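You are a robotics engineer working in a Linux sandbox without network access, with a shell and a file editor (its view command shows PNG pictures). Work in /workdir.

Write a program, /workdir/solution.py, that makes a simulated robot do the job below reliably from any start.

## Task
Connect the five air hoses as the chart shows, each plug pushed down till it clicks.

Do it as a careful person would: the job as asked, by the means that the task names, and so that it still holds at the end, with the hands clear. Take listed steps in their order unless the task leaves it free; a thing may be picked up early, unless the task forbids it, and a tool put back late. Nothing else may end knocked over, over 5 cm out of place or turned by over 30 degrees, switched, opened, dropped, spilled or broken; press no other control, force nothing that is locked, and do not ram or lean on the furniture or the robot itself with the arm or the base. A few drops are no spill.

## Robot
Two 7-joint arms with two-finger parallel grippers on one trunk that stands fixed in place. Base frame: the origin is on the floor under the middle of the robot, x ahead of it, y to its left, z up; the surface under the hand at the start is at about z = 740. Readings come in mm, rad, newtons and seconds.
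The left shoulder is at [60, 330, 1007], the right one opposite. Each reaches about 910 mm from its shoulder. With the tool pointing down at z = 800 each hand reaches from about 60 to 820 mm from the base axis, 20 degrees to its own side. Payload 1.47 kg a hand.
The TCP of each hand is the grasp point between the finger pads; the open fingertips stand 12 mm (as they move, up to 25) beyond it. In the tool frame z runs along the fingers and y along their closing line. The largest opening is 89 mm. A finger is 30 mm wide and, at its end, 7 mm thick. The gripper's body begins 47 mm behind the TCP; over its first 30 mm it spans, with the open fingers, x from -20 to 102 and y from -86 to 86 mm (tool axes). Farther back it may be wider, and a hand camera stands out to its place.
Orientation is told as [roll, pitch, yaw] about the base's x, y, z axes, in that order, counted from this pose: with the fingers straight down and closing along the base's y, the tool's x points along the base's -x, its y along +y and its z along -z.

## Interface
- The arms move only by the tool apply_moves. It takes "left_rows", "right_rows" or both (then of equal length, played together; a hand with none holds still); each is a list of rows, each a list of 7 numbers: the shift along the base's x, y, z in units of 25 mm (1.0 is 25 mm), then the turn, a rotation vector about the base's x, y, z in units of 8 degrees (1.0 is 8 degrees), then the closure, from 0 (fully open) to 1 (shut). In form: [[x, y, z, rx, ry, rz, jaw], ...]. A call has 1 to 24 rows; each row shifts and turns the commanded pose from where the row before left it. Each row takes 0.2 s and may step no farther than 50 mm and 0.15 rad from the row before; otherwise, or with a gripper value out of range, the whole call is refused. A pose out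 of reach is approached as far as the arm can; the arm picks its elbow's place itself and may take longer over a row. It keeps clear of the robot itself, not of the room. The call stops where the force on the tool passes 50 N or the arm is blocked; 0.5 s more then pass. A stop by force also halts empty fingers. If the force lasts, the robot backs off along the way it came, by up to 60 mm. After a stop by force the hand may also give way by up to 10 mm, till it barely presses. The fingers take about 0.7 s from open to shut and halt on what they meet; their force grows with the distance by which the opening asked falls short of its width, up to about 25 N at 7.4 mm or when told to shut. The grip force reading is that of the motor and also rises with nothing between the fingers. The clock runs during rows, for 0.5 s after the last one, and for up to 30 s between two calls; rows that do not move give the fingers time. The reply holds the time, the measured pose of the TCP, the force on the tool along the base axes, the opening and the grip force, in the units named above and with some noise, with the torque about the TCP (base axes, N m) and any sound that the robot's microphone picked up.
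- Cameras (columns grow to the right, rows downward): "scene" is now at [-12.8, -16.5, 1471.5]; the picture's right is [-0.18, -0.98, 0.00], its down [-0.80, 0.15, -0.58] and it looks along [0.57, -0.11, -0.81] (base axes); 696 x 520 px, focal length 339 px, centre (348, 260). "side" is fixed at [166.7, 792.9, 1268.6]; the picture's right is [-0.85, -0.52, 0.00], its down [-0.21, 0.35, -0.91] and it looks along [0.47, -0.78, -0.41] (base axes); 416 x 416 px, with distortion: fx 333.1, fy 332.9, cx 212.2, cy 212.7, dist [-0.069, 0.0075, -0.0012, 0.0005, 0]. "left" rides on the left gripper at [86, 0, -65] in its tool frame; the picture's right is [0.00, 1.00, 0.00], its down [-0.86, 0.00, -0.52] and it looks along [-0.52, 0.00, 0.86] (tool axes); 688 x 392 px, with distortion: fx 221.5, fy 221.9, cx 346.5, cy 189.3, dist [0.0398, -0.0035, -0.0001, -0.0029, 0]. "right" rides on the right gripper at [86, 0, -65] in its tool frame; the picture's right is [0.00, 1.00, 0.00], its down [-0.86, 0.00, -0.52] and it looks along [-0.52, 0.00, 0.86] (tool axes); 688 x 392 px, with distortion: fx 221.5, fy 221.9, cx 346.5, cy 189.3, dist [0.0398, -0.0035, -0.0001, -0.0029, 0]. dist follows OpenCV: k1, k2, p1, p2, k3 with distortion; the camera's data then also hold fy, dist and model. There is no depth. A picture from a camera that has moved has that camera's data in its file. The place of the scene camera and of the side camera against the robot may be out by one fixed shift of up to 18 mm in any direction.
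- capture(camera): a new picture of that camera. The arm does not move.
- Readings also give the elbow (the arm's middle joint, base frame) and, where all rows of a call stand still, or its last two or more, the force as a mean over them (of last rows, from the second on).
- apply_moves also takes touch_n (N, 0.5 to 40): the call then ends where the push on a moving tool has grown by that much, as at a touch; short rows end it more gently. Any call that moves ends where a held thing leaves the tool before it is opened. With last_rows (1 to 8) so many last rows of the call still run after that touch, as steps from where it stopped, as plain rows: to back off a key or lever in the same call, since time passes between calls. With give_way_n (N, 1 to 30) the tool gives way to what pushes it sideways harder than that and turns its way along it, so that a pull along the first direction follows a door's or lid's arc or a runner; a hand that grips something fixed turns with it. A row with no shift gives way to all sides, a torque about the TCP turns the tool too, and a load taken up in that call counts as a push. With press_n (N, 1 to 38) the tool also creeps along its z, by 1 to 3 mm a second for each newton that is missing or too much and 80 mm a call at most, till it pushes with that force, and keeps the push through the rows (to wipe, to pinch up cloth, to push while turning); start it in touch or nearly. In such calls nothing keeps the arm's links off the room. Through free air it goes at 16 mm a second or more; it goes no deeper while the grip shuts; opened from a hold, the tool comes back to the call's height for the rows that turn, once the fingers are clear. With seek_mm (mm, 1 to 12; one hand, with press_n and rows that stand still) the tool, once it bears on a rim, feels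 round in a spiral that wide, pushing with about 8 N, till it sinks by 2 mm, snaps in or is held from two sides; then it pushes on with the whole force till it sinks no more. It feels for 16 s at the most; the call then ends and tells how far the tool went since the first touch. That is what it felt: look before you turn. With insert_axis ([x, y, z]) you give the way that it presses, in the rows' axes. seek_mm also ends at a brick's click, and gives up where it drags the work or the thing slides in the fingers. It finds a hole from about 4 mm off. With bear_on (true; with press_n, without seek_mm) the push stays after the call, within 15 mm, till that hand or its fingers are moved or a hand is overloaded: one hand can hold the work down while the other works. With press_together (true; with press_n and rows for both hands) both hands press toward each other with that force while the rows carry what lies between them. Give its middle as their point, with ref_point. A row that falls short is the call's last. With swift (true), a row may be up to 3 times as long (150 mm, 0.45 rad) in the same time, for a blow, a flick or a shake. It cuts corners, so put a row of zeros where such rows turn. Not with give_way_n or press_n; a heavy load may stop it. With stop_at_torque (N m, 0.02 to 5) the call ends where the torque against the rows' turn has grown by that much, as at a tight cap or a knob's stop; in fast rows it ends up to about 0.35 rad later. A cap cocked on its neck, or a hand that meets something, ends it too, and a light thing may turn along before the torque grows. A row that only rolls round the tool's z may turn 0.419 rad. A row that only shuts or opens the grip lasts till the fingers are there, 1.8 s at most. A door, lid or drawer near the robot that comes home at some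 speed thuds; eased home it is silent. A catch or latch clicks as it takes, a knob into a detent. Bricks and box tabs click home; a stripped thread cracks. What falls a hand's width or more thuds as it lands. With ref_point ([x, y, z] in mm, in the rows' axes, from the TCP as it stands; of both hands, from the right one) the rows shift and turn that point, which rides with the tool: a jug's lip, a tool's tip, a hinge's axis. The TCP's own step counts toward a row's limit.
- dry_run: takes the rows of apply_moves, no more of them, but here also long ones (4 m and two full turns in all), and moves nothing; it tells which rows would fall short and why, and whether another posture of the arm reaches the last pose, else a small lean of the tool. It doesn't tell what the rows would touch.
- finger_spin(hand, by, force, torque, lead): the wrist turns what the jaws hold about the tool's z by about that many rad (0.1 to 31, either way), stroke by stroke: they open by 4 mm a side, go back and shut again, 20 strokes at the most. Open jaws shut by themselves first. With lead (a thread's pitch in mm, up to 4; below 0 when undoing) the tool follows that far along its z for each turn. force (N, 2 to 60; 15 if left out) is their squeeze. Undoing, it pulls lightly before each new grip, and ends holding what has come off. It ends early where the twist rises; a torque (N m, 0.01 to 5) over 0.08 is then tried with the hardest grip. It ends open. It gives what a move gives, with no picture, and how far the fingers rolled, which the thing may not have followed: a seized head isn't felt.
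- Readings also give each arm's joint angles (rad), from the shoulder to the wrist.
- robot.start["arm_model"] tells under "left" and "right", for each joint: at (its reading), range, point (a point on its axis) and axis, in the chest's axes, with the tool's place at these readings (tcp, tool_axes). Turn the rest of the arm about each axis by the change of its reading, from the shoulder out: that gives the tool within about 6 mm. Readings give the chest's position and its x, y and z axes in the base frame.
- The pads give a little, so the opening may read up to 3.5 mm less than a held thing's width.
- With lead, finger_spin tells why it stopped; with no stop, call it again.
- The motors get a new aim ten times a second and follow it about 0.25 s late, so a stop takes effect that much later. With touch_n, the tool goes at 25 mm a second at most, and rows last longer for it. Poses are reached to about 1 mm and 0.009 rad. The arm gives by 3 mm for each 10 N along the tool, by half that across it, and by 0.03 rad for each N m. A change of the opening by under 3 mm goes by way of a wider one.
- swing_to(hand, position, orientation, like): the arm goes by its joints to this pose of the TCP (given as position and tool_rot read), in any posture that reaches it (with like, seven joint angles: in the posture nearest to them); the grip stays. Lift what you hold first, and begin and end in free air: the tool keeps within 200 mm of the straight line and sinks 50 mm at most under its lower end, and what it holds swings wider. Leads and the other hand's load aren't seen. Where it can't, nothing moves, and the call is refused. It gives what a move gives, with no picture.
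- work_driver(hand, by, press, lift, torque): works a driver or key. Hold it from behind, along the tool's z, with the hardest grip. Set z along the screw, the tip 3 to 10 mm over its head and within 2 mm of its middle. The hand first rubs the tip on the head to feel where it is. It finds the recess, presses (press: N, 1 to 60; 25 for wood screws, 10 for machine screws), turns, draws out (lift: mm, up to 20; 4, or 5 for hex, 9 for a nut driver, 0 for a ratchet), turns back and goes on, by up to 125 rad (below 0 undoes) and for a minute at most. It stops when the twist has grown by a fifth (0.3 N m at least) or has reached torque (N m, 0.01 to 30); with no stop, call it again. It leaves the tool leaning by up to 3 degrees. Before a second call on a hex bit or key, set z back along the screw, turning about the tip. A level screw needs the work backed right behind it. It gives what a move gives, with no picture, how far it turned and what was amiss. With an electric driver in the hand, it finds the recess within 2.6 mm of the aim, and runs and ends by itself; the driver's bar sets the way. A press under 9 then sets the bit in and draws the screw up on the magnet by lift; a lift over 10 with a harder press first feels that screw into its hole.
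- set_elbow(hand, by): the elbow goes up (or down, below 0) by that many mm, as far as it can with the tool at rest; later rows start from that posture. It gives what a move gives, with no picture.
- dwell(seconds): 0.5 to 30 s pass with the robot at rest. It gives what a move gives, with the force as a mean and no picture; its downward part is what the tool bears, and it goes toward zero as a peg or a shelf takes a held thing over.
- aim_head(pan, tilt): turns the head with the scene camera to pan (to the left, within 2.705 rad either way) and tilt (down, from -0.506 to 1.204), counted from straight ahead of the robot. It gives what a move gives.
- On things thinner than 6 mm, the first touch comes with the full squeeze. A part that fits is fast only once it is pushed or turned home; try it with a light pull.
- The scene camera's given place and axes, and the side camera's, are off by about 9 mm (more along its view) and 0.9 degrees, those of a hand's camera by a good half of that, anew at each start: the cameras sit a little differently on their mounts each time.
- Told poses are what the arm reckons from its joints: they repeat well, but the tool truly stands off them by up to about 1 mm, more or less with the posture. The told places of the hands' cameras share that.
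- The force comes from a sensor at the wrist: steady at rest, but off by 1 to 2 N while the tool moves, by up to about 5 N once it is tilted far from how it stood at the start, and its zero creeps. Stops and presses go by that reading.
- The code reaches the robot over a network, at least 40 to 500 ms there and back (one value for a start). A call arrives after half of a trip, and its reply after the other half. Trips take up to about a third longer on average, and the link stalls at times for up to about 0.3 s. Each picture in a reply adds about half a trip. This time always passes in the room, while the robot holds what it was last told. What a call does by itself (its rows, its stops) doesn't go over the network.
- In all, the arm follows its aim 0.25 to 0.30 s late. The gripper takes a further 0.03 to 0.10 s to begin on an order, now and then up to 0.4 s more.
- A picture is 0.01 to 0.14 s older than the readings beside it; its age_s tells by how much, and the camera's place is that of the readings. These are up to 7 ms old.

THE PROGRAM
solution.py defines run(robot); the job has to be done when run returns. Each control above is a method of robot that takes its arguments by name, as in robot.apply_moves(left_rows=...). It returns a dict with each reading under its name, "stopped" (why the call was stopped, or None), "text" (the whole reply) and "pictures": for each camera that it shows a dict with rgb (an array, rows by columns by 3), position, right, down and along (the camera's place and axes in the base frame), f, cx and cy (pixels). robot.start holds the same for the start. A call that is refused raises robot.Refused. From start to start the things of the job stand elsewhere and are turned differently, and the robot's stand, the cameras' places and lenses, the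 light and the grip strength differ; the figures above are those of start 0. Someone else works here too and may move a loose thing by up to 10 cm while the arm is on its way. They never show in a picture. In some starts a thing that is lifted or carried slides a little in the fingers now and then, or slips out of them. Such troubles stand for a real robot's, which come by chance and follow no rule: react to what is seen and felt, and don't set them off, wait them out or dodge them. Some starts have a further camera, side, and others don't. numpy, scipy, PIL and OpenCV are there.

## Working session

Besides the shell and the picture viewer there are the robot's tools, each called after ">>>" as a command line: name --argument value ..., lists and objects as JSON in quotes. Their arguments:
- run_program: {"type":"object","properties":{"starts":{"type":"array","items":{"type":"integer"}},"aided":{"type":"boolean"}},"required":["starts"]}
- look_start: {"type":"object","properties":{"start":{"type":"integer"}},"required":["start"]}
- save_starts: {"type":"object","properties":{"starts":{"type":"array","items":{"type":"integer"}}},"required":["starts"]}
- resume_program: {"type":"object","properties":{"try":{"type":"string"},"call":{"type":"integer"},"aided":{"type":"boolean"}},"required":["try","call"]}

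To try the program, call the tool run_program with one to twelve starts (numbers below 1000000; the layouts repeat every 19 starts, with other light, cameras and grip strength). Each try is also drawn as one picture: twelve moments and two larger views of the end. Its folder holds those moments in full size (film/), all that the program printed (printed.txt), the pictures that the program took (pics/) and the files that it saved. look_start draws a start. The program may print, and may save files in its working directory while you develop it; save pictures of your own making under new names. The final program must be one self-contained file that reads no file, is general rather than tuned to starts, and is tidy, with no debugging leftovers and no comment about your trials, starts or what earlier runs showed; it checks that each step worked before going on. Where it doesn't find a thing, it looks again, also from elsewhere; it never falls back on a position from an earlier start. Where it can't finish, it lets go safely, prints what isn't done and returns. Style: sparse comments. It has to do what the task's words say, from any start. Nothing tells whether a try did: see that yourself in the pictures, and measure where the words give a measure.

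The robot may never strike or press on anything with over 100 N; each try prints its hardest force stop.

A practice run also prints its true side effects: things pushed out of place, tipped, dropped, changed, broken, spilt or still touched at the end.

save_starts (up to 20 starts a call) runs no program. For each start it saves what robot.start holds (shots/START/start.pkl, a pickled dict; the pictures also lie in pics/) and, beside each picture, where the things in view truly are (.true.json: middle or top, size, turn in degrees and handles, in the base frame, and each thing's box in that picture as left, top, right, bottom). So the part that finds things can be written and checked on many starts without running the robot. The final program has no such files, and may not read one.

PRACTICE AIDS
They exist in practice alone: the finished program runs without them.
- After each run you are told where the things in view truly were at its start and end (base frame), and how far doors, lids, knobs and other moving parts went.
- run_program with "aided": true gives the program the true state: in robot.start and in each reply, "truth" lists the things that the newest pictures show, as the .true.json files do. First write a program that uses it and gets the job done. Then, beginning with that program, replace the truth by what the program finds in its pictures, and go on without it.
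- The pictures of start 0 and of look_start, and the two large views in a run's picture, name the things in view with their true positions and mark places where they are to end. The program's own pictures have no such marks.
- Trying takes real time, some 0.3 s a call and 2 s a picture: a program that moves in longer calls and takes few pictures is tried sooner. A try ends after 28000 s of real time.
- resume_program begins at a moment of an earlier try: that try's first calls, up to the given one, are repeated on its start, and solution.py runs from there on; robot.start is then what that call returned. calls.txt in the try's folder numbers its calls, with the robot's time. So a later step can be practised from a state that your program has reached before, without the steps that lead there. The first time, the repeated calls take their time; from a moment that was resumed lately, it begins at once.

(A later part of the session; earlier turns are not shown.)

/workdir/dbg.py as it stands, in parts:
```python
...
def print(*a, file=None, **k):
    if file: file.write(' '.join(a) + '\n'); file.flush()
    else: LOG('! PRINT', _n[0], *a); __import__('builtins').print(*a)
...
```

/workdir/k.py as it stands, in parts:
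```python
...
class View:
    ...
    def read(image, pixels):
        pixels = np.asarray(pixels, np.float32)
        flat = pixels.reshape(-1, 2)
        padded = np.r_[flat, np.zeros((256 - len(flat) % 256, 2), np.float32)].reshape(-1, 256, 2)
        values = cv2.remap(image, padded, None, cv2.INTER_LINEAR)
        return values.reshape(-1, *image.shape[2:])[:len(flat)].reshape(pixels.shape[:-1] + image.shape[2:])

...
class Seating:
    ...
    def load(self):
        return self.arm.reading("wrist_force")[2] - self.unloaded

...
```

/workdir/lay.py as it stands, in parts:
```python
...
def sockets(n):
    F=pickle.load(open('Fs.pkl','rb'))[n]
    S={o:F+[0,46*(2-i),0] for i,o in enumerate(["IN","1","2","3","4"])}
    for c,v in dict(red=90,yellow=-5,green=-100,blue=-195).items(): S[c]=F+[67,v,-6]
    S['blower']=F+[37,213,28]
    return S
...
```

```bash
cd /workdir && cat > S <<'Q'
#!/bin/bash
# S run start from to : summary
./L $1 $2 $3 $4 | grep -v '^ \|^> take\|^> push\|^> find\|^> grip\|^> holds' | sed -E 's/Plug\(\[([-0-9]+)\.[0-9],([-0-9]+)\.[0-9],([0-9]+)\.[0-9]\] way ([-0-9]+) dip ([-0-9]+) m 0/(\1,\2,\3 w\4 d\5 m/g; s/ tail .*//; s/ held .*//; s/(PLAN \w)\w+/\1/' | cut -c1-${5:-170}
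Q
chmod +x S; ./S 10 380 72 135; echo ...; ./S 10 380 242 304; echo ...; ./S 10 380 590 760
```

```text
72 ap r [677.3,-100.1,832.5] F[0.2,0.4,-0.1] w 0.00
! PRINT 72 yellow hose: the plug slipped out of the fingers
73 ap r [676.7,-100.9,832.2] F[0.2,0.1,-0.2] w 27.00
74 ap r [676.8,-99.9,970.8] F[0.6,0.0,-0.5] w 27.00
76 ap r [457.2,-113.3,969.3] F[-0.5,-0.3,-0.1] w 88.90
79 ap r [456.6,-272.8,970.4] F[-0.3,0.1,-0.1] w 88.90
< find_ends (497,-300,749 w-112 d4 m.96) err 2 (574,-6,749 w88 d-6 m.94) err 6
NOPLAN 1.49 130
81 sw r [507.2,-279.1,969.8] F[-0.3,-0.3,-0.2] w 88.90
PLAN r Pinch (-20, 0) (497,-300,749 w-112 d4 m.96) cost 83.27 83.27 [[435,-353,791,-112,57],[435,-353,787,-112,57]]
> shift 82 yellow['yellow', '4']
83 ap r [404.0,-305.4,844.9] F[-0.2,-0.4,0.2] w 39.50
85 ap r [485.8,-332.3,814.5] F[-0.7,0.2,-0.2] w 39.50
87 ap r [506.0,-280.2,797.8] F[-0.3,-0.4,0.0] w 26.20
88 ap r [505.7,-280.4,769.0] F[0.1,-0.2,0.1] w 26.20 8
89 ap r [506.0,-280.4,769.4] F[-0.2,-0.4,1.3] w 15.60
< take (497,-301,749 w-112 d9 m.95) err 2
90 ap r [435.0,-353.7,801.6] F[0.1,-0.1,-0.1] w 15.60
91 ap r [435.2,-353.0,768.6] F[0.3,-0.6,0.4] w 15.60 5  TOUCH
92 ap r [435.2,-353.0,768.5] F[0.2,-0.4,-0.2] w 27.00
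93 ap r [434.2,-353.3,970.4] F[-0.3,-0.4,-0.2] w 27.00
95 ap r [513.1,-201.6,970.3] F[-0.3,-0.3,0.0] w 88.50
98 ap r [512.5,-362.2,970.2] F[-0.8,-0.2,-0.2] w 88.50
< find_ends (438,-377,748 w-116 d-1 m.97) err 4 (565,-99,750 w75 d-9 m.91) err 7
100 sw r [558.4,-124.4,969.8] F[1.3,-0.3,0.2] w 88.50
PLAN r Grasp (0, -5) (565,-99,750 w75 d-9 m.91) cost 98.43 98.43 [[559,-104,820,115,48],[553,-106,826,160,90],[695,-107,811,160,90]]
102 ap r [460.2,-140.4,827.6] F[1.3,-0.2,0.2] w 39.50
104 ap r [550.6,-143.3,809.2] F[1.3,-0.3,0.2] w 39.50
106 ap r [558.1,-119.1,797.3] F[1.5,-0.2,0.4] w 27.00
107 ap r [559.5,-118.9,770.3] F[2.8,0.1,5.0] w 27.00 y[564.0,-94.0,749.0]t86 ih[-6.3,-5.1,29.8] 8
108 ap r [557.9,-117.6,770.0] F[1.1,1.0,5.2] w 16.70 y[567.0,-96.0,748.0]t88 ih[-7.6,0.6,29.1]
< take (565,-96,750 w74 d-0 m.90) err 5
109 ap r [605.0,-100.7,835.7] F[0.6,0.3,-0.9] w 16.30 y[627.0,-103.0,816.0]t10 ih[-8.8,5.4,25.7]
110 ap r [676.3,-100.4,830.8] F[0.5,0.1,-0.4] w 16.30 y[698.0,-103.0,812.0]t10 ih[-9.1,4.9,24.9]
111 ap r [675.8,-100.6,818.1] F[0.4,-0.1,-0.7] w 16.30 y[697.0,-103.0,799.0]t9 ih[-8.7,5.2,24.7] h [-0.5,-0.8,31.9] T [0.0,20.0,0.0]
> seat 111
112 ap r [676.5,-99.6,807.5] F[-0.4,-0.3,3.7] w 16.30 y[698.0,-102.0,788.0]t9 ih[-8.4,5.1,25.3] 5 h [0.5,0.3,21.5] T [-20.0,20.0,-10.0]
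113 ap r [674.4,-100.9,804.7] F[-0.2,-1.0,7.0] w 15.60 y[696.0,-105.0,788.0]t6 ih[-10.2,4.1,23.4] 8 4 h [-1.6,-1.5,18.9] T [-170.0,-180.0,-60.0]
114 ap r [675.1,-100.7,804.9] F[-3.3,-2.6,11.9] w 15.60 y[696.0,-105.0,788.0]t5 ih[-10.0,3.3,23.2] h [-1.0,-0.9,18.8] T [-260.0,-140.0,-120.0]
115 ap r [676.5,-100.3,804.6] F[-4.9,-3.8,16.3] w 16.00 y[697.0,-104.0,788.0]t3 ih[-9.7,3.7,22.6] h [0.4,-0.5,18.5] T [-290.0,-140.0,-120.0]
116 ap r [676.9,-100.5,804.6] F[-4.8,-3.6,18.7] w 16.00 y[698.0,-105.0,788.0]t3 ih[-10.5,3.0,23.0] h [0.8,-0.5,18.5] T [-340.0,-240.0,-130.0]
117 ap r [677.6,-100.4,804.1] F[-3.1,-4.1,22.2] w 16.00 y[698.0,-104.0,788.0]t3 ih[-9.7,3.6,22.2] h [1.6,-0.5,18.2] T [-400.0,-350.0,-140.0]
118 ap r [677.0,-99.9,802.8] F[-3.6,-5.0,23.7] w 16.00 y[697.0,-104.0,788.0]t4 ih[-10.5,3.2,20.9] h [0.8,-0.1,16.7] T [-450.0,-360.0,-160.0]
119 ap r [675.8,-100.5,799.9] F[-6.1,-5.0,26.9] w 16.00 y[697.0,-104.0,788.0]t5 ih[-12.8,3.9,19.0] h [-0.2,-0.4,13.8] T [-480.0,-340.0,-200.0]
120 ap r [675.4,-100.7,800.2] F[1.5,-3.7,10.6] w 16.00 y[696.0,-104.0,788.0]t5 ih[-12.3,3.8,18.8] h [-0.8,-0.5,13.9] T [-220.0,-300.0,-70.0]
121 ap r [675.3,-100.7,800.5] F[0.3,-0.1,-0.4] w 20.90 y[696.0,-102.0,788.0]t26 ih[-11.7,5.7,18.8] h [-0.9,-0.4,14.2] T [20.0,20.0,10.0]
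122 ap r [675.6,-97.4,794.7] F[0.5,-0.3,-0.7] w 20.90 y[699.0,-100.0,787.0]t32 ih[-17.1,5.5,16.0] h [-4.1,3.9,7.6] T [10.0,0.0,10.0]
123 ap r [676.8,-96.8,796.7] F[0.6,1.2,1.7] w 15.60 y[700.0,-101.0,787.0]t27 ih[-16.3,3.9,18.0] h [-2.8,4.5,9.6] T [10.0,-60.0,30.0]
124 ap r [678.3,-99.3,795.9] F[-0.5,2.4,4.9] w 15.60 y[702.0,-104.0,787.0]t28 ih[-16.8,3.6,18.0] h [-0.8,1.8,9.2] T [-30.0,-110.0,40.0]
125 ap r [679.1,-99.8,795.6] F[-3.1,3.1,9.2] w 15.60 y[703.0,-105.0,787.0]t29 ih[-17.2,3.3,18.0] h [0.0,1.3,9.0] T [-60.0,-160.0,30.0]
126 ap r [680.3,-100.4,795.5] F[-4.4,3.0,13.5] w 15.60 y[704.0,-105.0,787.0]t29 ih[-16.9,3.8,17.7] h [1.2,0.7,8.9] T [-100.0,-200.0,-10.0]
127 ap r [680.7,-101.2,795.1] F[-2.5,3.7,16.4] w 15.60 y[705.0,-106.0,787.0]t29 ih[-17.5,3.8,17.9] h [1.8,-0.1,8.6] T [-110.0,-450.0,60.0]
128 ap r [679.2,-100.6,793.5] F[-3.2,4.3,17.6] w 15.60 y[703.0,-105.0,786.0]t36 ih[-17.6,4.1,16.8] h [-0.04,0.39,6.77] T [-140.0,-520.0,60.0]
129 ap r [678.9,-100.8,792.2] F[-5.0,3.7,19.5] w 15.60 y[703.0,-106.0,785.0]t40 ih[-18.2,3.5,16.8] h [-0.36,0.25,5.44] T [-130.0,-410.0,10.0]
130 ap r [679.1,-101.4,792.5] F[0.2,4.3,10.4] w 15.60 y[703.0,-106.0,785.0]t40 ih[-17.9,3.9,16.7] h [-0.29,-0.23,5.61] T [-20.0,-370.0,150.0]
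131 ap r [678.1,-104.9,792.9] F[0.4,0.6,2.1] w 15.60 y[702.0,-110.0,785.0]t39 ih[-18.1,3.6,16.9] 8 h [-1.64,-3.89,5.8] T [10.0,-40.0,40.0]
< seat False
> put_back 131
132 ap r [677.3,-105.1,811.7] F[0.3,0.1,-1.0] w 15.60 y[701.0,-110.0,804.0]t39 ih[-18.0,3.7,16.5] h [-2.5,-4.1,24.6] T [-30.0,-20.0,-10.0]
133 ap r [560.8,-117.8,837.8] F[1.0,-0.4,0.4] w 15.60 y[562.0,-111.0,811.0]t39 ih[-16.2,-0.8,21.0]
134 ap r [557.7,-118.6,786.9] F[1.1,0.1,0.3] w 15.60 y[561.0,-107.0,762.0]t50 ih[-16.1,-1.3,21.1]
135 ap r [557.5,-118.2,782.5] F[1.5,-0.3,0.8] w 15.60 y[561.0,-107.0,757.0]t50 ih[-16.7,-0.9,21.1] 6  TOUCH
! PRINT 135 yellow hose: the plug did not click
...
243 ap r [505.4,-406.7,838.6] F[-0.9,1.5,-1.0] w 39.50
245 ap r [591.9,-427.6,816.3] F[-1.3,1.4,-1.0] w 39.50
247 ap r [589.8,-436.8,796.9] F[-1.5,1.5,-1.3] w 26.20
248 ap r [588.7,-437.8,766.6] F[-1.3,1.7,-0.9] w 26.20 g[592.0,-460.0,748.0]t90 ih[-5.5,-2.8,26.2] 8
249 ap r [588.7,-437.9,766.6] F[-1.5,1.6,-0.6] w 16.00 g[591.0,-460.0,748.0]t90 ih[-5.6,-1.7,26.1]
< take (589,-461,747 w-89 d-1 m.95) err 3
250 ap r [630.2,-244.5,835.6] F[1.2,-0.6,-0.4] w 16.00 g[649.0,-230.0,814.0]t1 ih[-9.7,3.0,28.4]
251 ap r [630.4,-244.6,835.7] F[1.2,-0.5,-0.3] w 29.60 g[636.0,-237.0,823.0]t82 ih[-2.0,3.7,12.9]
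252 ap r [630.3,-244.6,835.6] F[1.2,-0.5,-0.3] w 16.00 g[634.0,-239.0,821.0]t83 ih[1.3,2.9,13.0]
253 ap r [678.3,-210.9,831.6] F[0.8,-0.4,0.1] w 16.00 g[682.0,-205.0,817.0]t83 ih[1.3,3.3,13.1]
254 ap r [676.3,-211.2,818.9] F[1.2,0.0,-0.2] w 16.00 g[680.0,-205.0,804.0]t83 ih[1.1,3.6,13.4] h [-1.3,-0.1,32.1] T [-10.0,160.0,60.0]
> seat 254
255 ap r [678.4,-211.0,804.8] F[1.0,-0.2,-0.2] w 16.00 g[682.0,-205.0,790.0]t83 ih[1.3,3.3,13.2] 5 h [0.8,0.2,18.1] T [30.0,140.0,60.0]
256 ap r [677.9,-211.8,801.4] F[1.1,0.1,-0.1] w 16.00 g[682.0,-206.0,787.0]t83 ih[0.7,3.0,13.1] h [0.3,-0.9,14.6] T [-10.0,140.0,40.0]
257 ap r [677.2,-210.6,799.1] F[0.8,-0.1,-0.1] w 16.00 g[681.0,-205.0,785.0]t83 ih[1.0,2.9,12.6] h [-0.3,0.7,12.5] T [10.0,110.0,40.0]
258 ap r [677.5,-211.2,796.0] F[0.9,0.2,0.3] w 16.00 g[681.0,-205.0,781.0]t83 ih[1.4,3.5,13.4] h [-0.1,0.0,9.3] T [-30.0,160.0,30.0]
259 ap r [677.4,-211.8,793.3] F[1.1,0.2,0.2] w 16.00 g[681.0,-206.0,779.0]t83 ih[1.0,3.3,12.7] h [-0.13,-0.9,6.46] T [-30.0,160.0,40.0]
260 ap r [677.4,-211.9,793.3] F[1.3,0.3,0.2] w 16.00 g[681.0,-206.0,779.0]t83 ih[1.0,3.4,12.8] h [-0.11,-1.03,6.46] T [-30.0,170.0,40.0]
261 ap r [677.1,-211.0,801.5] F[0.8,0.0,-0.5] w 16.00 g[681.0,-205.0,787.0]t83 ih[0.9,3.3,13.1] 8 h [-0.4,-0.1,14.7] T [0.0,90.0,30.0]
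< seat False
> put_back 261
262 ap r [677.4,-211.2,820.7] F[0.8,-0.3,-0.2] w 16.00 g[681.0,-205.0,806.0]t83 ih[1.1,3.7,13.2] h [-0.1,-0.3,33.9] T [20.0,110.0,50.0]
263 ap r [590.6,-440.5,804.8] F[-1.1,1.3,-0.6] w 15.60 g[593.0,-455.0,801.0]t166 ih[4.4,-1.9,11.3]
264 ap r [588.9,-437.6,786.7] F[-1.9,1.6,-0.6] w 15.60 g[591.0,-452.0,785.0]t172 ih[4.7,-1.8,10.6]
265 ap r [588.5,-439.7,775.9] F[-2.2,0.3,2.9] w 15.60 g[591.0,-454.0,774.0]t173 ih[4.3,-2.2,10.7] 6  TOUCH
! PRINT 265 green hose: the plug did not click
266 ap r [588.8,-439.9,776.2] F[-1.4,1.9,-0.9] w 27.00
267 ap r [588.2,-437.3,968.3] F[-1.0,1.5,-1.1] w 27.00
269 ap r [572.8,-210.8,968.8] F[-0.2,-0.2,0.0] w 88.50
272 ap r [572.7,-371.6,970.9] F[-0.2,-0.2,0.2] w 88.50
< find_ends (614,-490,748 w-49 d2 m.95) err 5 (562,-197,747 w115 d0 m.91) err 5
274 sw r [599.2,-473.0,970.4] F[0.3,1.1,-1.0] w 88.50
PLAN r Grasp (0, 0) (614,-490,748 w-49 d2 m.95) cost 77.92 77.92 [[582,-395,820,-105,53],[553,-301,826,-160,90],[695,-201,811,-160,90]]
276 ap r [511.5,-501.8,837.1] F[0.5,1.7,-0.9] w 39.50
278 ap r [591.0,-465.2,815.5] F[0.2,1.5,-0.7] w 39.50
280 ap r [592.0,-474.2,797.3] F[0.3,1.4,-1.0] w 27.00
281 ap r [592.6,-474.3,766.4] F[0.4,1.4,-0.9] w 27.00 g[611.0,-487.0,748.0]t90 ih[-5.5,-5.0,25.7] 8
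282 ap r [592.7,-474.3,766.5] F[0.3,1.3,-0.9] w 15.60 g[611.0,-487.0,748.0]t90 ih[-5.6,-4.9,25.7]
< take (608,-491,747 w-47 d-0 m.97) err 5
283 ap r [581.8,-274.3,841.6] F[1.2,0.0,-0.4] w 15.60 g[602.0,-266.0,820.0]t0 ih[-8.2,1.0,27.5]
284 ap r [676.7,-207.9,831.1] F[0.9,0.1,-0.3] w 15.60 g[697.0,-199.0,810.0]t0 ih[-8.7,1.3,27.2]
285 ap r [676.5,-208.1,819.9] F[0.7,0.3,-0.1] w 15.60 g[697.0,-199.0,799.0]t1 ih[-9.0,1.5,27.2] h [-0.1,-0.2,33.1] T [-50.0,110.0,10.0]
> seat 285
286 ap r [676.8,-207.9,809.2] F[0.6,0.0,0.5] w 15.60 g[697.0,-199.0,788.0]t1 ih[-8.5,1.8,27.3] 5 h [0.3,-0.3,22.4] T [0.0,80.0,30.0]  TOUCH
287 ap r [671.3,-209.6,804.2] F[1.4,-0.4,-0.1] w 15.60 g[692.0,-200.0,784.0]t7 ih[-9.4,2.0,26.9] 8 4 h [-5.1,-1.7,17.6] T [-20.0,100.0,40.0]  it sank and bears again, or 
288 ap r [675.6,-208.6,803.7] F[-1.6,-1.9,4.0] w 15.60 g[696.0,-199.0,784.0]t2 ih[-9.6,2.2,26.3] h [-0.9,-0.8,17.0] T [-30.0,140.0,30.0]
289 ap r [677.6,-208.0,801.6] F[-1.1,-1.4,6.1] w 15.60 g[697.0,-199.0,782.0]t5 ih[-8.9,1.9,25.5] h [1.0,-0.2,14.7] T [-10.0,170.0,60.0]
290 ap r [677.6,-208.0,801.1] F[-1.1,-2.1,8.0] w 15.60 g[697.0,-199.0,782.0]t6 ih[-8.9,1.8,25.2] h [1.1,-0.1,14.4] T [-30.0,80.0,20.0]
291 ap r [677.9,-207.7,800.7] F[-0.6,-2.1,10.3] w 15.60 g[697.0,-199.0,781.0]t7 ih[-8.4,1.8,25.4] h [1.4,0.0,13.9] T [-60.0,-10.0,-20.0]
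292 ap r [677.5,-207.7,799.9] F[1.2,-1.6,12.2] w 15.60 g[697.0,-199.0,780.0]t6 ih[-8.3,1.6,25.9] h [1.2,0.1,13.3] T [10.0,-90.0,20.0]
293 ap r [677.8,-207.8,799.4] F[1.8,-2.0,15.4] w 15.60 g[697.0,-199.0,780.0]t6 ih[-8.6,1.7,25.3] h [1.3,0.1,12.7] T [40.0,-190.0,20.0]
294 ap r [676.6,-208.3,795.5] F[1.8,-2.7,14.7] w 15.60 g[696.0,-199.0,776.0]t4 ih[-9.0,2.1,25.5] h [-0.1,-0.4,8.6] T [100.0,-220.0,20.0] HEARD snap
295 ap r [676.0,-208.7,795.7] F[4.3,-2.0,7.5] w 15.60 g[696.0,-200.0,776.0]t3 ih[-9.5,1.3,25.8] h [-0.9,-0.9,8.6] T [30.0,-140.0,10.0]
< seat True
296 ap r [675.9,-208.7,795.7] F[1.0,0.0,-0.2] w 27.00 g[695.0,-200.0,776.0]t2 ih[-8.8,1.6,25.3] h [-0.9,-0.9,8.7] T [0.0,120.0,50.0]
297 ap r [572.5,-241.6,962.6] F[0.6,0.4,-0.1] w 27.00
299 sw r [573.5,-30.0,969.5] F[-0.6,0.1,0.1] w 27.00
302 ap r [573.8,-187.5,970.1] F[-0.5,0.1,-0.3] w 88.50
< find_ends (579,-184,748 w110 d2 m.96) err 2
NOPLAN 9.00 130
NOPLAN 9.00 inf
! PRINT 303 green hose: no hand can get at the plug
304 ap r [573.9,-187.6,970.1] F[-0.7,0.0,-0.3] w 88.50
...
590 ap r [564.8,35.1,883.2] F[-1.1,-0.2,0.6] w 39.50
592 ap r [550.0,-34.3,826.0] F[-0.6,-0.6,0.5] w 39.50
594 ap r [573.9,-26.9,810.0] F[-0.6,-0.2,0.7] w 27.00
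595 ap r [575.3,-18.4,780.8] F[-0.7,-0.4,0.6] w 27.00 w[567.0,-8.0,756.0]t54 ih[0.1,0.7,25.6] 8
596 ap r [575.5,-18.6,781.2] F[-0.9,-0.4,0.8] w 15.60 w[567.0,-7.0,756.0]t53 ih[0.3,1.6,26.4]
< take (567,-8,756 w162 d38 m.96) err 1
597 ap r [614.2,-10.3,837.2] F[0.6,-0.2,-0.4] w 15.60 w[628.0,-8.0,814.0]t3 ih[-0.6,2.2,24.5]
598 ap r [614.1,-9.6,824.2] F[0.7,0.0,-0.3] w 15.60 w[628.0,-7.0,802.0]t3 ih[-1.0,2.6,23.7] h [0.2,0.6,32.3] T [-20.0,90.0,20.0]
> seat 598
599 ap r [614.3,-10.1,813.3] F[-0.4,-0.5,4.3] w 15.60 w[629.0,-8.0,790.0]t2 ih[-1.2,2.1,25.0] 5 h [0.3,0.1,21.3] T [-60.0,30.0,10.0]
600 ap r [614.1,-9.7,804.8] F[0.6,0.3,0.0] w 15.60 w[629.0,-8.0,783.0]t2 ih[-1.6,2.6,23.8] 8 4 h [0.4,-0.3,13.1] T [-40.0,10.0,-10.0] HEARD snap it sank and bears again, 
601 ap r [614.1,-9.7,804.8] F[0.1,-0.1,-0.2] w 15.60 w[629.0,-8.0,783.0]t2 ih[-1.6,2.6,23.8] h [0.4,-0.3,13.1] T [-20.0,20.0,10.0]
< seat True
602 ap r [614.2,-9.6,804.9] F[0.5,0.0,0.1] w 27.00 w[629.0,-8.0,783.0]t2 ih[-1.5,2.5,23.9] h [0.5,-0.2,13.2] T [-20.0,90.0,20.0]
603 ap r [508.5,-10.3,969.1] F[0.4,-0.1,-0.3] w 27.00
> inspect 603
605 ap r [631.9,-240.9,970.6] F[-0.5,-0.1,0.2] w 88.50
608 ap r [630.7,-141.5,969.9] F[-0.8,-0.2,-0.1] w 88.50
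611 ap r [631.6,-41.8,970.1] F[-0.3,-0.6,0.2] w 88.50
614 ap r [630.9,57.4,969.8] F[-0.2,-0.1,0.2] w 88.50
617 ap r [564.6,-338.2,979.2] F[-1.1,-0.2,0.2] w 88.50
620 ap r [564.7,-499.7,978.2] F[-1.0,-0.3,0.4] w 88.50
< find_ends (701,-253,750 w-23 d-11 m.96) err 7 (617,-228,749 w-27 d-8 m.81) err 87
NOPLAN 9.00 130
NOPLAN 9.00 inf
! PRINT 621 yellow hose: no hand can get at the plug
622 ap r [564.7,-499.4,978.0] F[-1.0,-0.3,0.1] w 88.50
624 ap r [558.0,-101.1,969.9] F[-0.9,-0.5,-0.2] w 88.50
627 ap r [558.9,-262.1,970.4] F[-1.4,-0.2,0.2] w 88.50
< find_ends (436,-119,750 w159 d-4 m.98) err 2 (701,-252,751 w-19 d-8 m.94) err 7
NOPLAN 2.49 208.00
629 sw r [442.9,-122.0,970.0] F[-0.8,-0.3,0.0] w 88.50
PLAN r Pinch (-4, 0) (436,-119,750 w159 d-4 m.98) cost 60.63 60.63 [[550,135,790,111,57],[550,135,785,111,57]]
> shift 630 yellow['yellow', '4']
631 ap r [370.1,-186.3,846.2] F[-0.8,0.0,0.1] w 39.50
633 ap r [404.2,-106.5,814.7] F[-0.5,-0.6,0.0] w 39.50
635 ap r [445.3,-123.2,796.5] F[-1.0,-0.2,0.7] w 26.20
636 ap r [444.2,-122.5,765.5] F[-0.7,0.1,0.3] w 26.20 y[436.0,-118.0,749.0]t95 ih[7.7,1.0,14.0] 8
637 ap r [444.2,-122.5,765.6] F[-0.5,-0.1,0.5] w 15.60 y[436.0,-118.0,749.0]t94 ih[7.7,1.0,14.1]
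< take (438,-119,747 w157 d1 m.94) err 3
638 ap r [549.2,134.5,802.2] F[-0.7,-0.3,-0.2] w 15.60 y[545.0,144.0,786.0]t94 ih[8.7,-0.5,13.7]
639 ap r [549.7,134.9,768.1] F[-0.8,0.1,0.2] w 15.60 y[545.0,144.0,752.0]t94 ih[8.5,-1.1,13.6] 5
640 ap r [549.6,134.8,768.1] F[-0.7,0.1,0.2] w 26.20 y[545.0,145.0,748.0]t91 ih[9.5,-0.6,17.6]
641 ap r [549.2,134.1,970.6] F[-0.8,-0.2,0.3] w 26.20
643 ap r [596.0,29.7,968.3] F[-0.7,0.2,0.2] w 88.90
646 ap r [631.2,-131.8,970.6] F[-0.8,-0.1,0.6] w 88.90
< find_ends (546,139,748 w111 d-2 m.97) err 6 (582,-161,748 w-101 d-1 m.94) err 2
NOPLAN 9.00 332.80
649 ap r [379.8,-469.9,1040.3] F[-0.9,-0.5,0.1] w 88.90
650 sw l [549.3,132.3,969.8] F[0.9,0.3,-0.2] w 88.50
PLAN l Pinch (-4, 0) (546,139,748 w111 d-2 m.97) cost 27.14 27.14 [[400,195,788,117,57],[400,195,785,117,57]]
> shift 651 yellow['yellow', '4']
652 ap l [452.8,144.9,844.1] F[0.4,-0.2,-0.3] w 39.90
654 ap l [534.9,171.9,812.9] F[0.4,0.3,0.0] w 39.90
656 ap l [547.2,135.7,795.5] F[0.0,0.2,-0.1] w 27.40
657 ap l [546.3,136.9,766.0] F[0.2,-0.1,0.0] w 27.40 y[545.0,145.0,748.0]t91 ih[6.5,1.3,15.5] 8
658 ap l [546.6,136.8,766.2] F[-0.1,-0.4,-0.2] w 15.60 y[544.0,145.0,748.0]t90 ih[7.0,0.1,15.7]
< take (544,142,747 w109 d5 m.94) err 2
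659 ap l [399.3,196.5,802.3] F[0.2,-0.2,-0.2] w 15.60 y[395.0,204.0,784.0]t91 ih[6.9,-0.4,15.8]
660 ap l [399.5,196.2,767.0] F[0.4,-0.1,-0.1] w 15.60 y[396.0,204.0,749.0]t91 ih[6.8,0.5,15.5] 5
661 ap l [399.7,196.1,767.3] F[0.2,0.0,0.1] w 26.20 y[396.0,204.0,748.0]t90 ih[7.0,0.3,16.8]
662 ap l [399.1,196.3,970.2] F[0.6,0.1,-0.2] w 26.20
664 ap l [509.3,29.6,970.2] F[0.7,-0.2,0.1] w 88.50
667 ap l [510.0,191.1,969.7] F[0.0,-0.4,-0.1] w 88.50
< find_ends (395,201,747 w118 d-0 m.97) err 2 (549,-65,749 w-68 d-7 m.95) err 2
670 ap l [380.2,468.5,1040.2] F[0.4,-0.4,-0.1] w 88.50
672 ap r [380.4,-470.3,1039.8] F[-0.6,-0.1,0.7] w 88.90
673 sw l [406.8,180.2,969.7] F[0.7,0.0,-0.7] w 88.50
PLAN l Grasp (0, 0) (395,201,747 w118 d-0 m.97) cost 162.50 180.77 [[528,198,820,118,57],[553,44,826,150,90],[695,-107,811,150,90]]
675 ap l [348.0,107.9,835.7] F[0.5,0.2,-0.4] w 40.30
677 ap l [413.2,168.9,813.8] F[0.1,0.1,-0.5] w 40.30
679 ap l [407.6,181.4,797.0] F[0.4,-0.6,-0.8] w 27.40
680 ap l [405.9,181.8,766.3] F[0.4,-0.7,-0.9] w 27.40 y[396.0,204.0,748.0]t90 ih[-4.4,1.6,27.7] 8
681 ap l [405.9,181.7,766.3] F[0.7,-0.5,-1.0] w 15.60 y[395.0,203.0,748.0]t90 ih[-4.6,0.3,27.5]
< take (395,203,747 w118 d-1 m.98) err 1
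682 ap l [678.9,-96.5,830.8] F[0.4,0.8,0.6] w 15.60 y[696.0,-105.0,807.0]t1 ih[-4.7,1.4,27.8]
683 ap l [676.9,-97.9,819.4] F[0.8,0.7,0.7] w 15.60 y[694.0,-106.0,796.0]t1 ih[-4.5,1.5,27.4] h [-1.0,-0.8,33.0] T [-130.0,160.0,-70.0]
> seat 683
684 ap l [678.4,-96.7,807.7] F[0.9,-0.2,0.4] w 15.60 y[695.0,-105.0,784.0]t1 ih[-4.4,1.2,27.4] 5 h [0.3,0.5,21.1] T [-120.0,100.0,-30.0]  TOUCH
685 ap l [679.6,-95.7,798.9] F[-2.5,-0.6,9.2] w 15.60 y[696.0,-105.0,777.0]t3 ih[-4.6,1.3,26.2] 8 4 h [1.5,0.1,13.0] T [-200.0,50.0,-70.0]
686 ap l [679.5,-97.1,798.9] F[0.4,-0.1,9.6] w 15.60 y[696.0,-106.0,777.0]t4 ih[-5.2,0.6,26.1] h [1.6,-0.1,12.5] T [-290.0,-100.0,-100.0] HEARD snap
687 ap l [679.3,-97.0,798.9] F[1.5,-0.9,6.7] w 15.60 y[696.0,-105.0,777.0]t3 ih[-5.1,1.5,25.9] h [1.3,0.1,12.5] T [-290.0,-110.0,-70.0]
< seat True
688 ap l [679.3,-96.7,799.1] F[0.7,1.1,0.6] w 26.20 y[696.0,-105.0,777.0]t2 ih[-5.1,1.3,26.2] h [1.3,0.3,12.7] T [-130.0,120.0,-90.0]
689 ap l [586.6,-41.5,961.3] F[0.8,0.4,0.5] w 27.00
691 ap l [380.2,470.4,1040.1] F[0.3,0.1,0.1] w 27.00
693 ap r [548.9,-104.1,969.9] F[-0.4,-0.3,0.7] w 88.90
696 ap r [550.4,-264.4,970.5] F[-0.6,0.0,0.5] w 88.90
< find_ends (537,-154,762 w138 d63 m.90) err 3
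698 sw r [535.7,-152.8,969.7] F[-0.3,-0.1,0.2] w 88.90
PLAN r Grasp (0, 0) (537,-154,762 w138 d63 m.90) cost 5.69 5.69 [[546,-174,831,159,77],[553,-193,832,180,90],[628,-193,817,180,90]]
700 ap r [443.2,-184.7,855.7] F[-0.2,-0.5,0.4] w 39.50
702 ap r [505.5,-125.7,826.0] F[-0.4,-0.4,0.4] w 39.50
704 ap r [536.6,-152.4,817.7] F[-0.8,0.2,0.5] w 26.20
705 ap r [534.8,-152.0,788.0] F[-0.4,-0.4,0.1] w 26.20 y[536.0,-152.0,762.0]t25 ih[-0.2,0.9,23.5] 8
706 ap r [534.8,-152.0,788.2] F[-0.2,-0.4,0.4] w 16.00 y[536.0,-152.0,762.0]t25 ih[-0.2,0.9,23.7]
< take (536,-153,760 w133 d62 m.95) err 2
707 ap r [613.0,-192.5,837.7] F[0.7,0.0,-0.1] w 16.00 y[627.0,-190.0,816.0]t3 ih[-1.6,2.5,23.3]
708 ap r [612.7,-193.6,825.5] F[0.6,-0.2,-0.2] w 16.00 y[627.0,-191.0,803.0]t3 ih[-1.5,2.7,24.1] h [-0.5,-0.4,32.5] T [-20.0,90.0,20.0]
> seat 708
709 ap r [613.6,-193.4,816.6] F[0.5,-0.3,0.3] w 16.00 y[628.0,-191.0,794.0]t3 ih[-1.3,2.4,24.3] 5 h [0.5,-0.1,23.7] T [0.0,40.0,40.0]  TOUCH
710 ap r [611.8,-196.1,808.8] F[1.5,0.0,0.0] w 16.00 y[627.0,-193.0,787.0]t4 ih[-1.9,2.8,24.1] 8 4 h [-0.9,-2.5,16.1] T [-30.0,30.0,40.0]  it sank and bears again, or is
711 ap r [613.6,-195.1,809.2] F[-2.1,-2.6,6.4] w 15.60 y[628.0,-192.0,787.0]t0 ih[-1.6,3.2,23.9] h [0.4,-1.9,16.2] T [-140.0,90.0,-30.0]
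712 ap r [613.9,-194.8,808.7] F[-2.2,-3.6,8.3] w 15.60 y[628.0,-192.0,787.0]t0 ih[-1.5,3.0,23.3] h [0.8,-1.7,15.8] T [-200.0,50.0,-50.0]
713 ap r [614.4,-194.3,807.2] F[-1.1,-5.2,10.9] w 15.60 y[628.0,-192.0,785.0]t2 ih[-0.8,2.3,23.5] h [1.4,-1.0,14.3] T [-240.0,-50.0,-40.0]
714 ap r [614.4,-194.4,803.7] F[1.2,-5.8,8.5] w 15.60 y[628.0,-192.0,782.0]t2 ih[-1.3,2.4,23.1] h [1.2,-1.1,10.7] T [-230.0,-70.0,-40.0] HEARD snap
715 ap r [614.4,-194.4,803.7] F[3.3,-5.4,3.0] w 15.60 y[628.0,-192.0,782.0]t2 ih[-1.4,2.4,23.1] h [1.1,-1.1,10.6] T [-190.0,-110.0,-50.0]
< seat True
716 ap r [614.4,-194.4,803.7] F[0.7,-0.1,-0.2] w 27.00 y[628.0,-192.0,782.0]t2 ih[-1.4,2.4,23.1] h [1.1,-1.1,10.6] T [-30.0,80.0,30.0]
717 ap r [505.5,-189.8,966.7] F[1.0,-0.2,-0.3] w 27.00
719 ap r [602.3,-116.5,969.8] F[-0.4,-0.3,0.2] w 88.50
722 ap r [602.5,-277.5,970.7] F[-0.9,-0.3,0.5] w 88.50
< find_ends (537,-183,747 w121 d-0 m.94) err 3
724 sw r [547.9,-204.4,970.1] F[-0.2,0.3,0.5] w 88.50
PLAN r Grasp (0, -10) (537,-183,747 w121 d-0 m.94) cost 59.72 59.72 [[546,-121,822,145,52],[553,-56,832,180,90],[628,-56,817,180,90]]
726 ap r [478.9,-270.2,834.7] F[-0.2,0.2,0.9] w 39.90
728 ap r [550.7,-217.7,814.6] F[-0.3,-0.1,1.0] w 39.90
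730 ap r [549.5,-202.8,796.7] F[0.0,0.2,1.1] w 27.40
731 ap r [550.2,-202.5,766.7] F[-0.1,-0.2,1.1] w 27.40 g[536.0,-181.0,748.0]t90 ih[-4.1,-5.7,28.7] 8
732 ap r [550.1,-202.4,766.7] F[0.0,0.0,1.2] w 16.30 g[539.0,-180.0,748.0]t90 ih[-4.2,-2.4,28.5]
< take (539,-181,747 w121 d-1 m.94) err 3
733 ap r [607.9,-55.7,836.8] F[1.0,0.4,-0.5] w 16.30 g[626.0,-54.0,816.0]t7 ih[-5.5,1.5,24.8]
734 ap r [608.7,-56.6,825.0] F[0.9,-0.1,-0.1] w 16.30 g[627.0,-55.0,804.0]t7 ih[-5.6,1.6,25.1] h [0.2,-0.6,32.7] T [-30.0,150.0,10.0]
> seat 734
735 ap r [609.2,-55.2,815.0] F[0.6,0.1,0.6] w 16.30 g[628.0,-54.0,794.0]t7 ih[-5.8,1.2,25.4] 5 h [0.8,0.8,22.8] T [-60.0,110.0,-10.0]  TOUCH
736 ap r [608.9,-55.2,807.8] F[1.0,0.5,1.0] w 16.00 g[627.0,-53.0,787.0]t4 ih[-5.0,2.0,24.9] 8 4 h [0.8,1.0,15.9] T [-60.0,130.0,-20.0]  it sank and bears again, or is
737 ap r [609.3,-54.8,808.0] F[-0.1,-0.3,4.0] w 16.00 g[628.0,-53.0,787.0]t4 ih[-5.7,1.8,25.3] h [0.9,1.2,15.8] T [0.0,0.0,30.0]
738 ap r [609.3,-55.0,807.9] F[0.0,-0.2,7.6] w 16.00 g[628.0,-53.0,787.0]t4 ih[-5.7,2.0,25.2] h [0.9,1.0,15.7] T [-20.0,-10.0,20.0]
739 ap r [609.0,-55.1,807.5] F[1.3,1.1,9.4] w 16.00 g[628.0,-53.0,786.0]t3 ih[-5.7,2.0,25.9] h [0.6,1.0,15.3] T [-40.0,-40.0,0.0]
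740 ap r [609.4,-55.8,806.5] F[1.5,1.3,11.9] w 16.00 g[628.0,-53.0,786.0]t2 ih[-6.0,2.8,24.8] h [1.0,0.2,14.3] T [-40.0,-150.0,0.0]
741 ap r [608.9,-55.9,802.7] F[2.5,1.1,9.7] w 15.60 g[628.0,-54.0,782.0]t2 ih[-6.3,1.9,25.3] h [0.4,0.1,10.4] T [60.0,-140.0,50.0] HEARD snap
742 ap r [608.8,-56.1,802.8] F[4.6,3.0,5.1] w 15.60 g[628.0,-54.0,782.0]t2 ih[-6.5,2.1,25.4] h [0.3,-0.1,10.5] T [100.0,-120.0,70.0]
< seat True
743 ap r [608.7,-56.2,802.7] F[0.8,0.1,-0.1] w 27.00 g[628.0,-54.0,782.0]t2 ih[-6.6,2.1,25.4] h [0.2,-0.1,10.4] T [-50.0,120.0,10.0]
744 ap r [499.6,-59.7,963.5] F[0.2,0.0,-0.4] w 27.00
> inspect 744
746 ap r [631.6,-241.4,970.1] F[-0.1,-0.2,0.2] w 88.50
749 ap r [632.1,-140.8,970.2] F[-0.1,-0.5,0.5] w 88.50
752 ap r [630.8,-42.5,969.7] F[0.0,-0.2,0.5] w 88.50
755 ap r [631.2,58.6,970.2] F[-0.1,0.0,0.5] w 88.50
758 ap r [380.1,-470.6,1039.9] F[-0.1,-0.2,0.2] w 88.50
END real 1979.19 cpu 75.59 calls 758
```

```bash
cd /workdir && sed -i "s/grep -v '^ /grep -v '^[0-9]\\\\|^ /" S && cat > offs.py <<'P'
import re,sys,glob,numpy as np,pickle,k
from ast import literal_eval as E
from lay import sockets
for r in sys.argv[1:]:
  for d in sorted(glob.glob(f'runs/{int(r):03d}_*')):
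    n=int(d.split('start')[1]); Ls=open(d+'/log.txt').read().split('\n'); T=sockets(n%19); C=pickle.load(open(d+'/cal.pkl','rb'))[1]
    se=np.mean([C[s]-T[s] for s in T],0); O={'l':[],'r':[]}
    for i,l in enumerate(Ls):
        if l.startswith('< seat True'):
            x=Ls[i-1]; h=re.search(r' h (\[[^\]]*\])',x)
            O[x.split()[2]].append(np.array(E(h[1]))-[0,0,12])
    print(d[5:],'sock',se.round(1),*(f'{a}{len(v)} {np.median(v,0).round(1)}' for a,v in O.items() if v))
P
python3 offs.py 8 9 10; grep CAL runs/010_start380/log.txt
```

```text
008_start10 sock [-0.8  0.3 -1. ] l2 [ 0.2 -0.2 -0.2] r8 [0.2 0.1 0.4]
008_start17 sock [ 0.4  1.2 -0.5] l7 [-0.5 -0.6 -0.1] r3 [ 0.5 -0.8  0.1]
008_start2 sock [0.5 0.7 0.3] l6 [-0.2 -0.4 -0.3] r4 [ 0.1 -0.2 -0.5]
008_start9 sock [-0.2 -0.  -1.1] l7 [ 0.1 -0.8  0.8] r3 [0.4 0.  0.8]
009_start190 sock [-0.1  0.6 -0.5] l2 [-0.8 -0.5 -1.5] r8 [ 0.4 -0.4  0.8]
009_start191 sock [-0.1  0.7  0.1] l7 [-0.3 -0.7 -0.4] r3 [ 0.5 -0.3  0.5]
009_start193 sock [ 0.7 -0.5 -0.2] l2 [ 1.2  0.3 -1.8] r8 [ 0.2  0.  -0.3]
009_start194 sock [ 0.4  1.6 -1. ] l8 [-0.4 -0.7  0.3] r2 [ 0.3 -0.8 -0.1]
009_start195 sock [-0.3 -0.4 -1. ] l3 [-0.5 -0.1  0.2] r7 [-0.3 -0.1  0.5]
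009_start196 sock [0.5 1.  0.4] r10 [-0.7 -0.4 -0.4]
009_start197 sock [-0.4 -1.2  0.1] l3 [-0.6 -0.4  0. ] r7 [ 0.   0.6 -0.8]
009_start198 sock [-0.1 -0.1 -0.6] l7 [-0.2  0.  -0.3] r3 [0.5 0.  0.8]
009_start201 sock [ 0.1  1.4 -0.1] l10 [-0.  -0.6  0.9]
009_start204 sock [-0.2  0.2 -0.9] l2 [-0.  -0.3 -0.8] r8 [ 0.4 -0.1  0.9]
009_start205 sock [-0.6 -0.2 -0.2] l9 [ 0.1 -0.4 -0.2] r1 [ 0.8  0.2 -1.3]
009_start208 sock [ 0.4  1.3 -0.3] r10 [ 0.  -0.4  0.7]
010_start380 sock [-0.3 -1.7 -0.8] l2 [0.4 0.4 0.8] r8 [ 0.3 -0.8 -1.5]
010_start382 sock [-0.3 -1.2 -0.8] l3 [-0.2  1.  -1.4] r5 [-0.4  0.7 -1.8]
010_start387 sock [1.  0.  0.5] l2 [-1.6 -0.1 -3. ] r6 [-0.2 -0.2  0.1]
010_start392 sock [-0.7  0.5 -0.6] l2 [ 0.4 -0.5 -0.7] r8 [ 0.6 -0.2 -0.1]
010_start393 sock [-0.9 -0.  -1. ] l6 [ 0.6 -0.1 -0.2] r4 [0.5 0.2 0.5]
010_start396 sock [ 0.   0.5 -1.1] l3 [-0.5 -0.1 -0.2] r7 [-0.2 -0.3  1.1]
CAL [627.9,-101.8,772.2] [-3.2,-1.7,-13.1,0.0,-0.0,-0.0] [3.97,-2.3,-1.31,-0.01,-0.01,-0.01]
```

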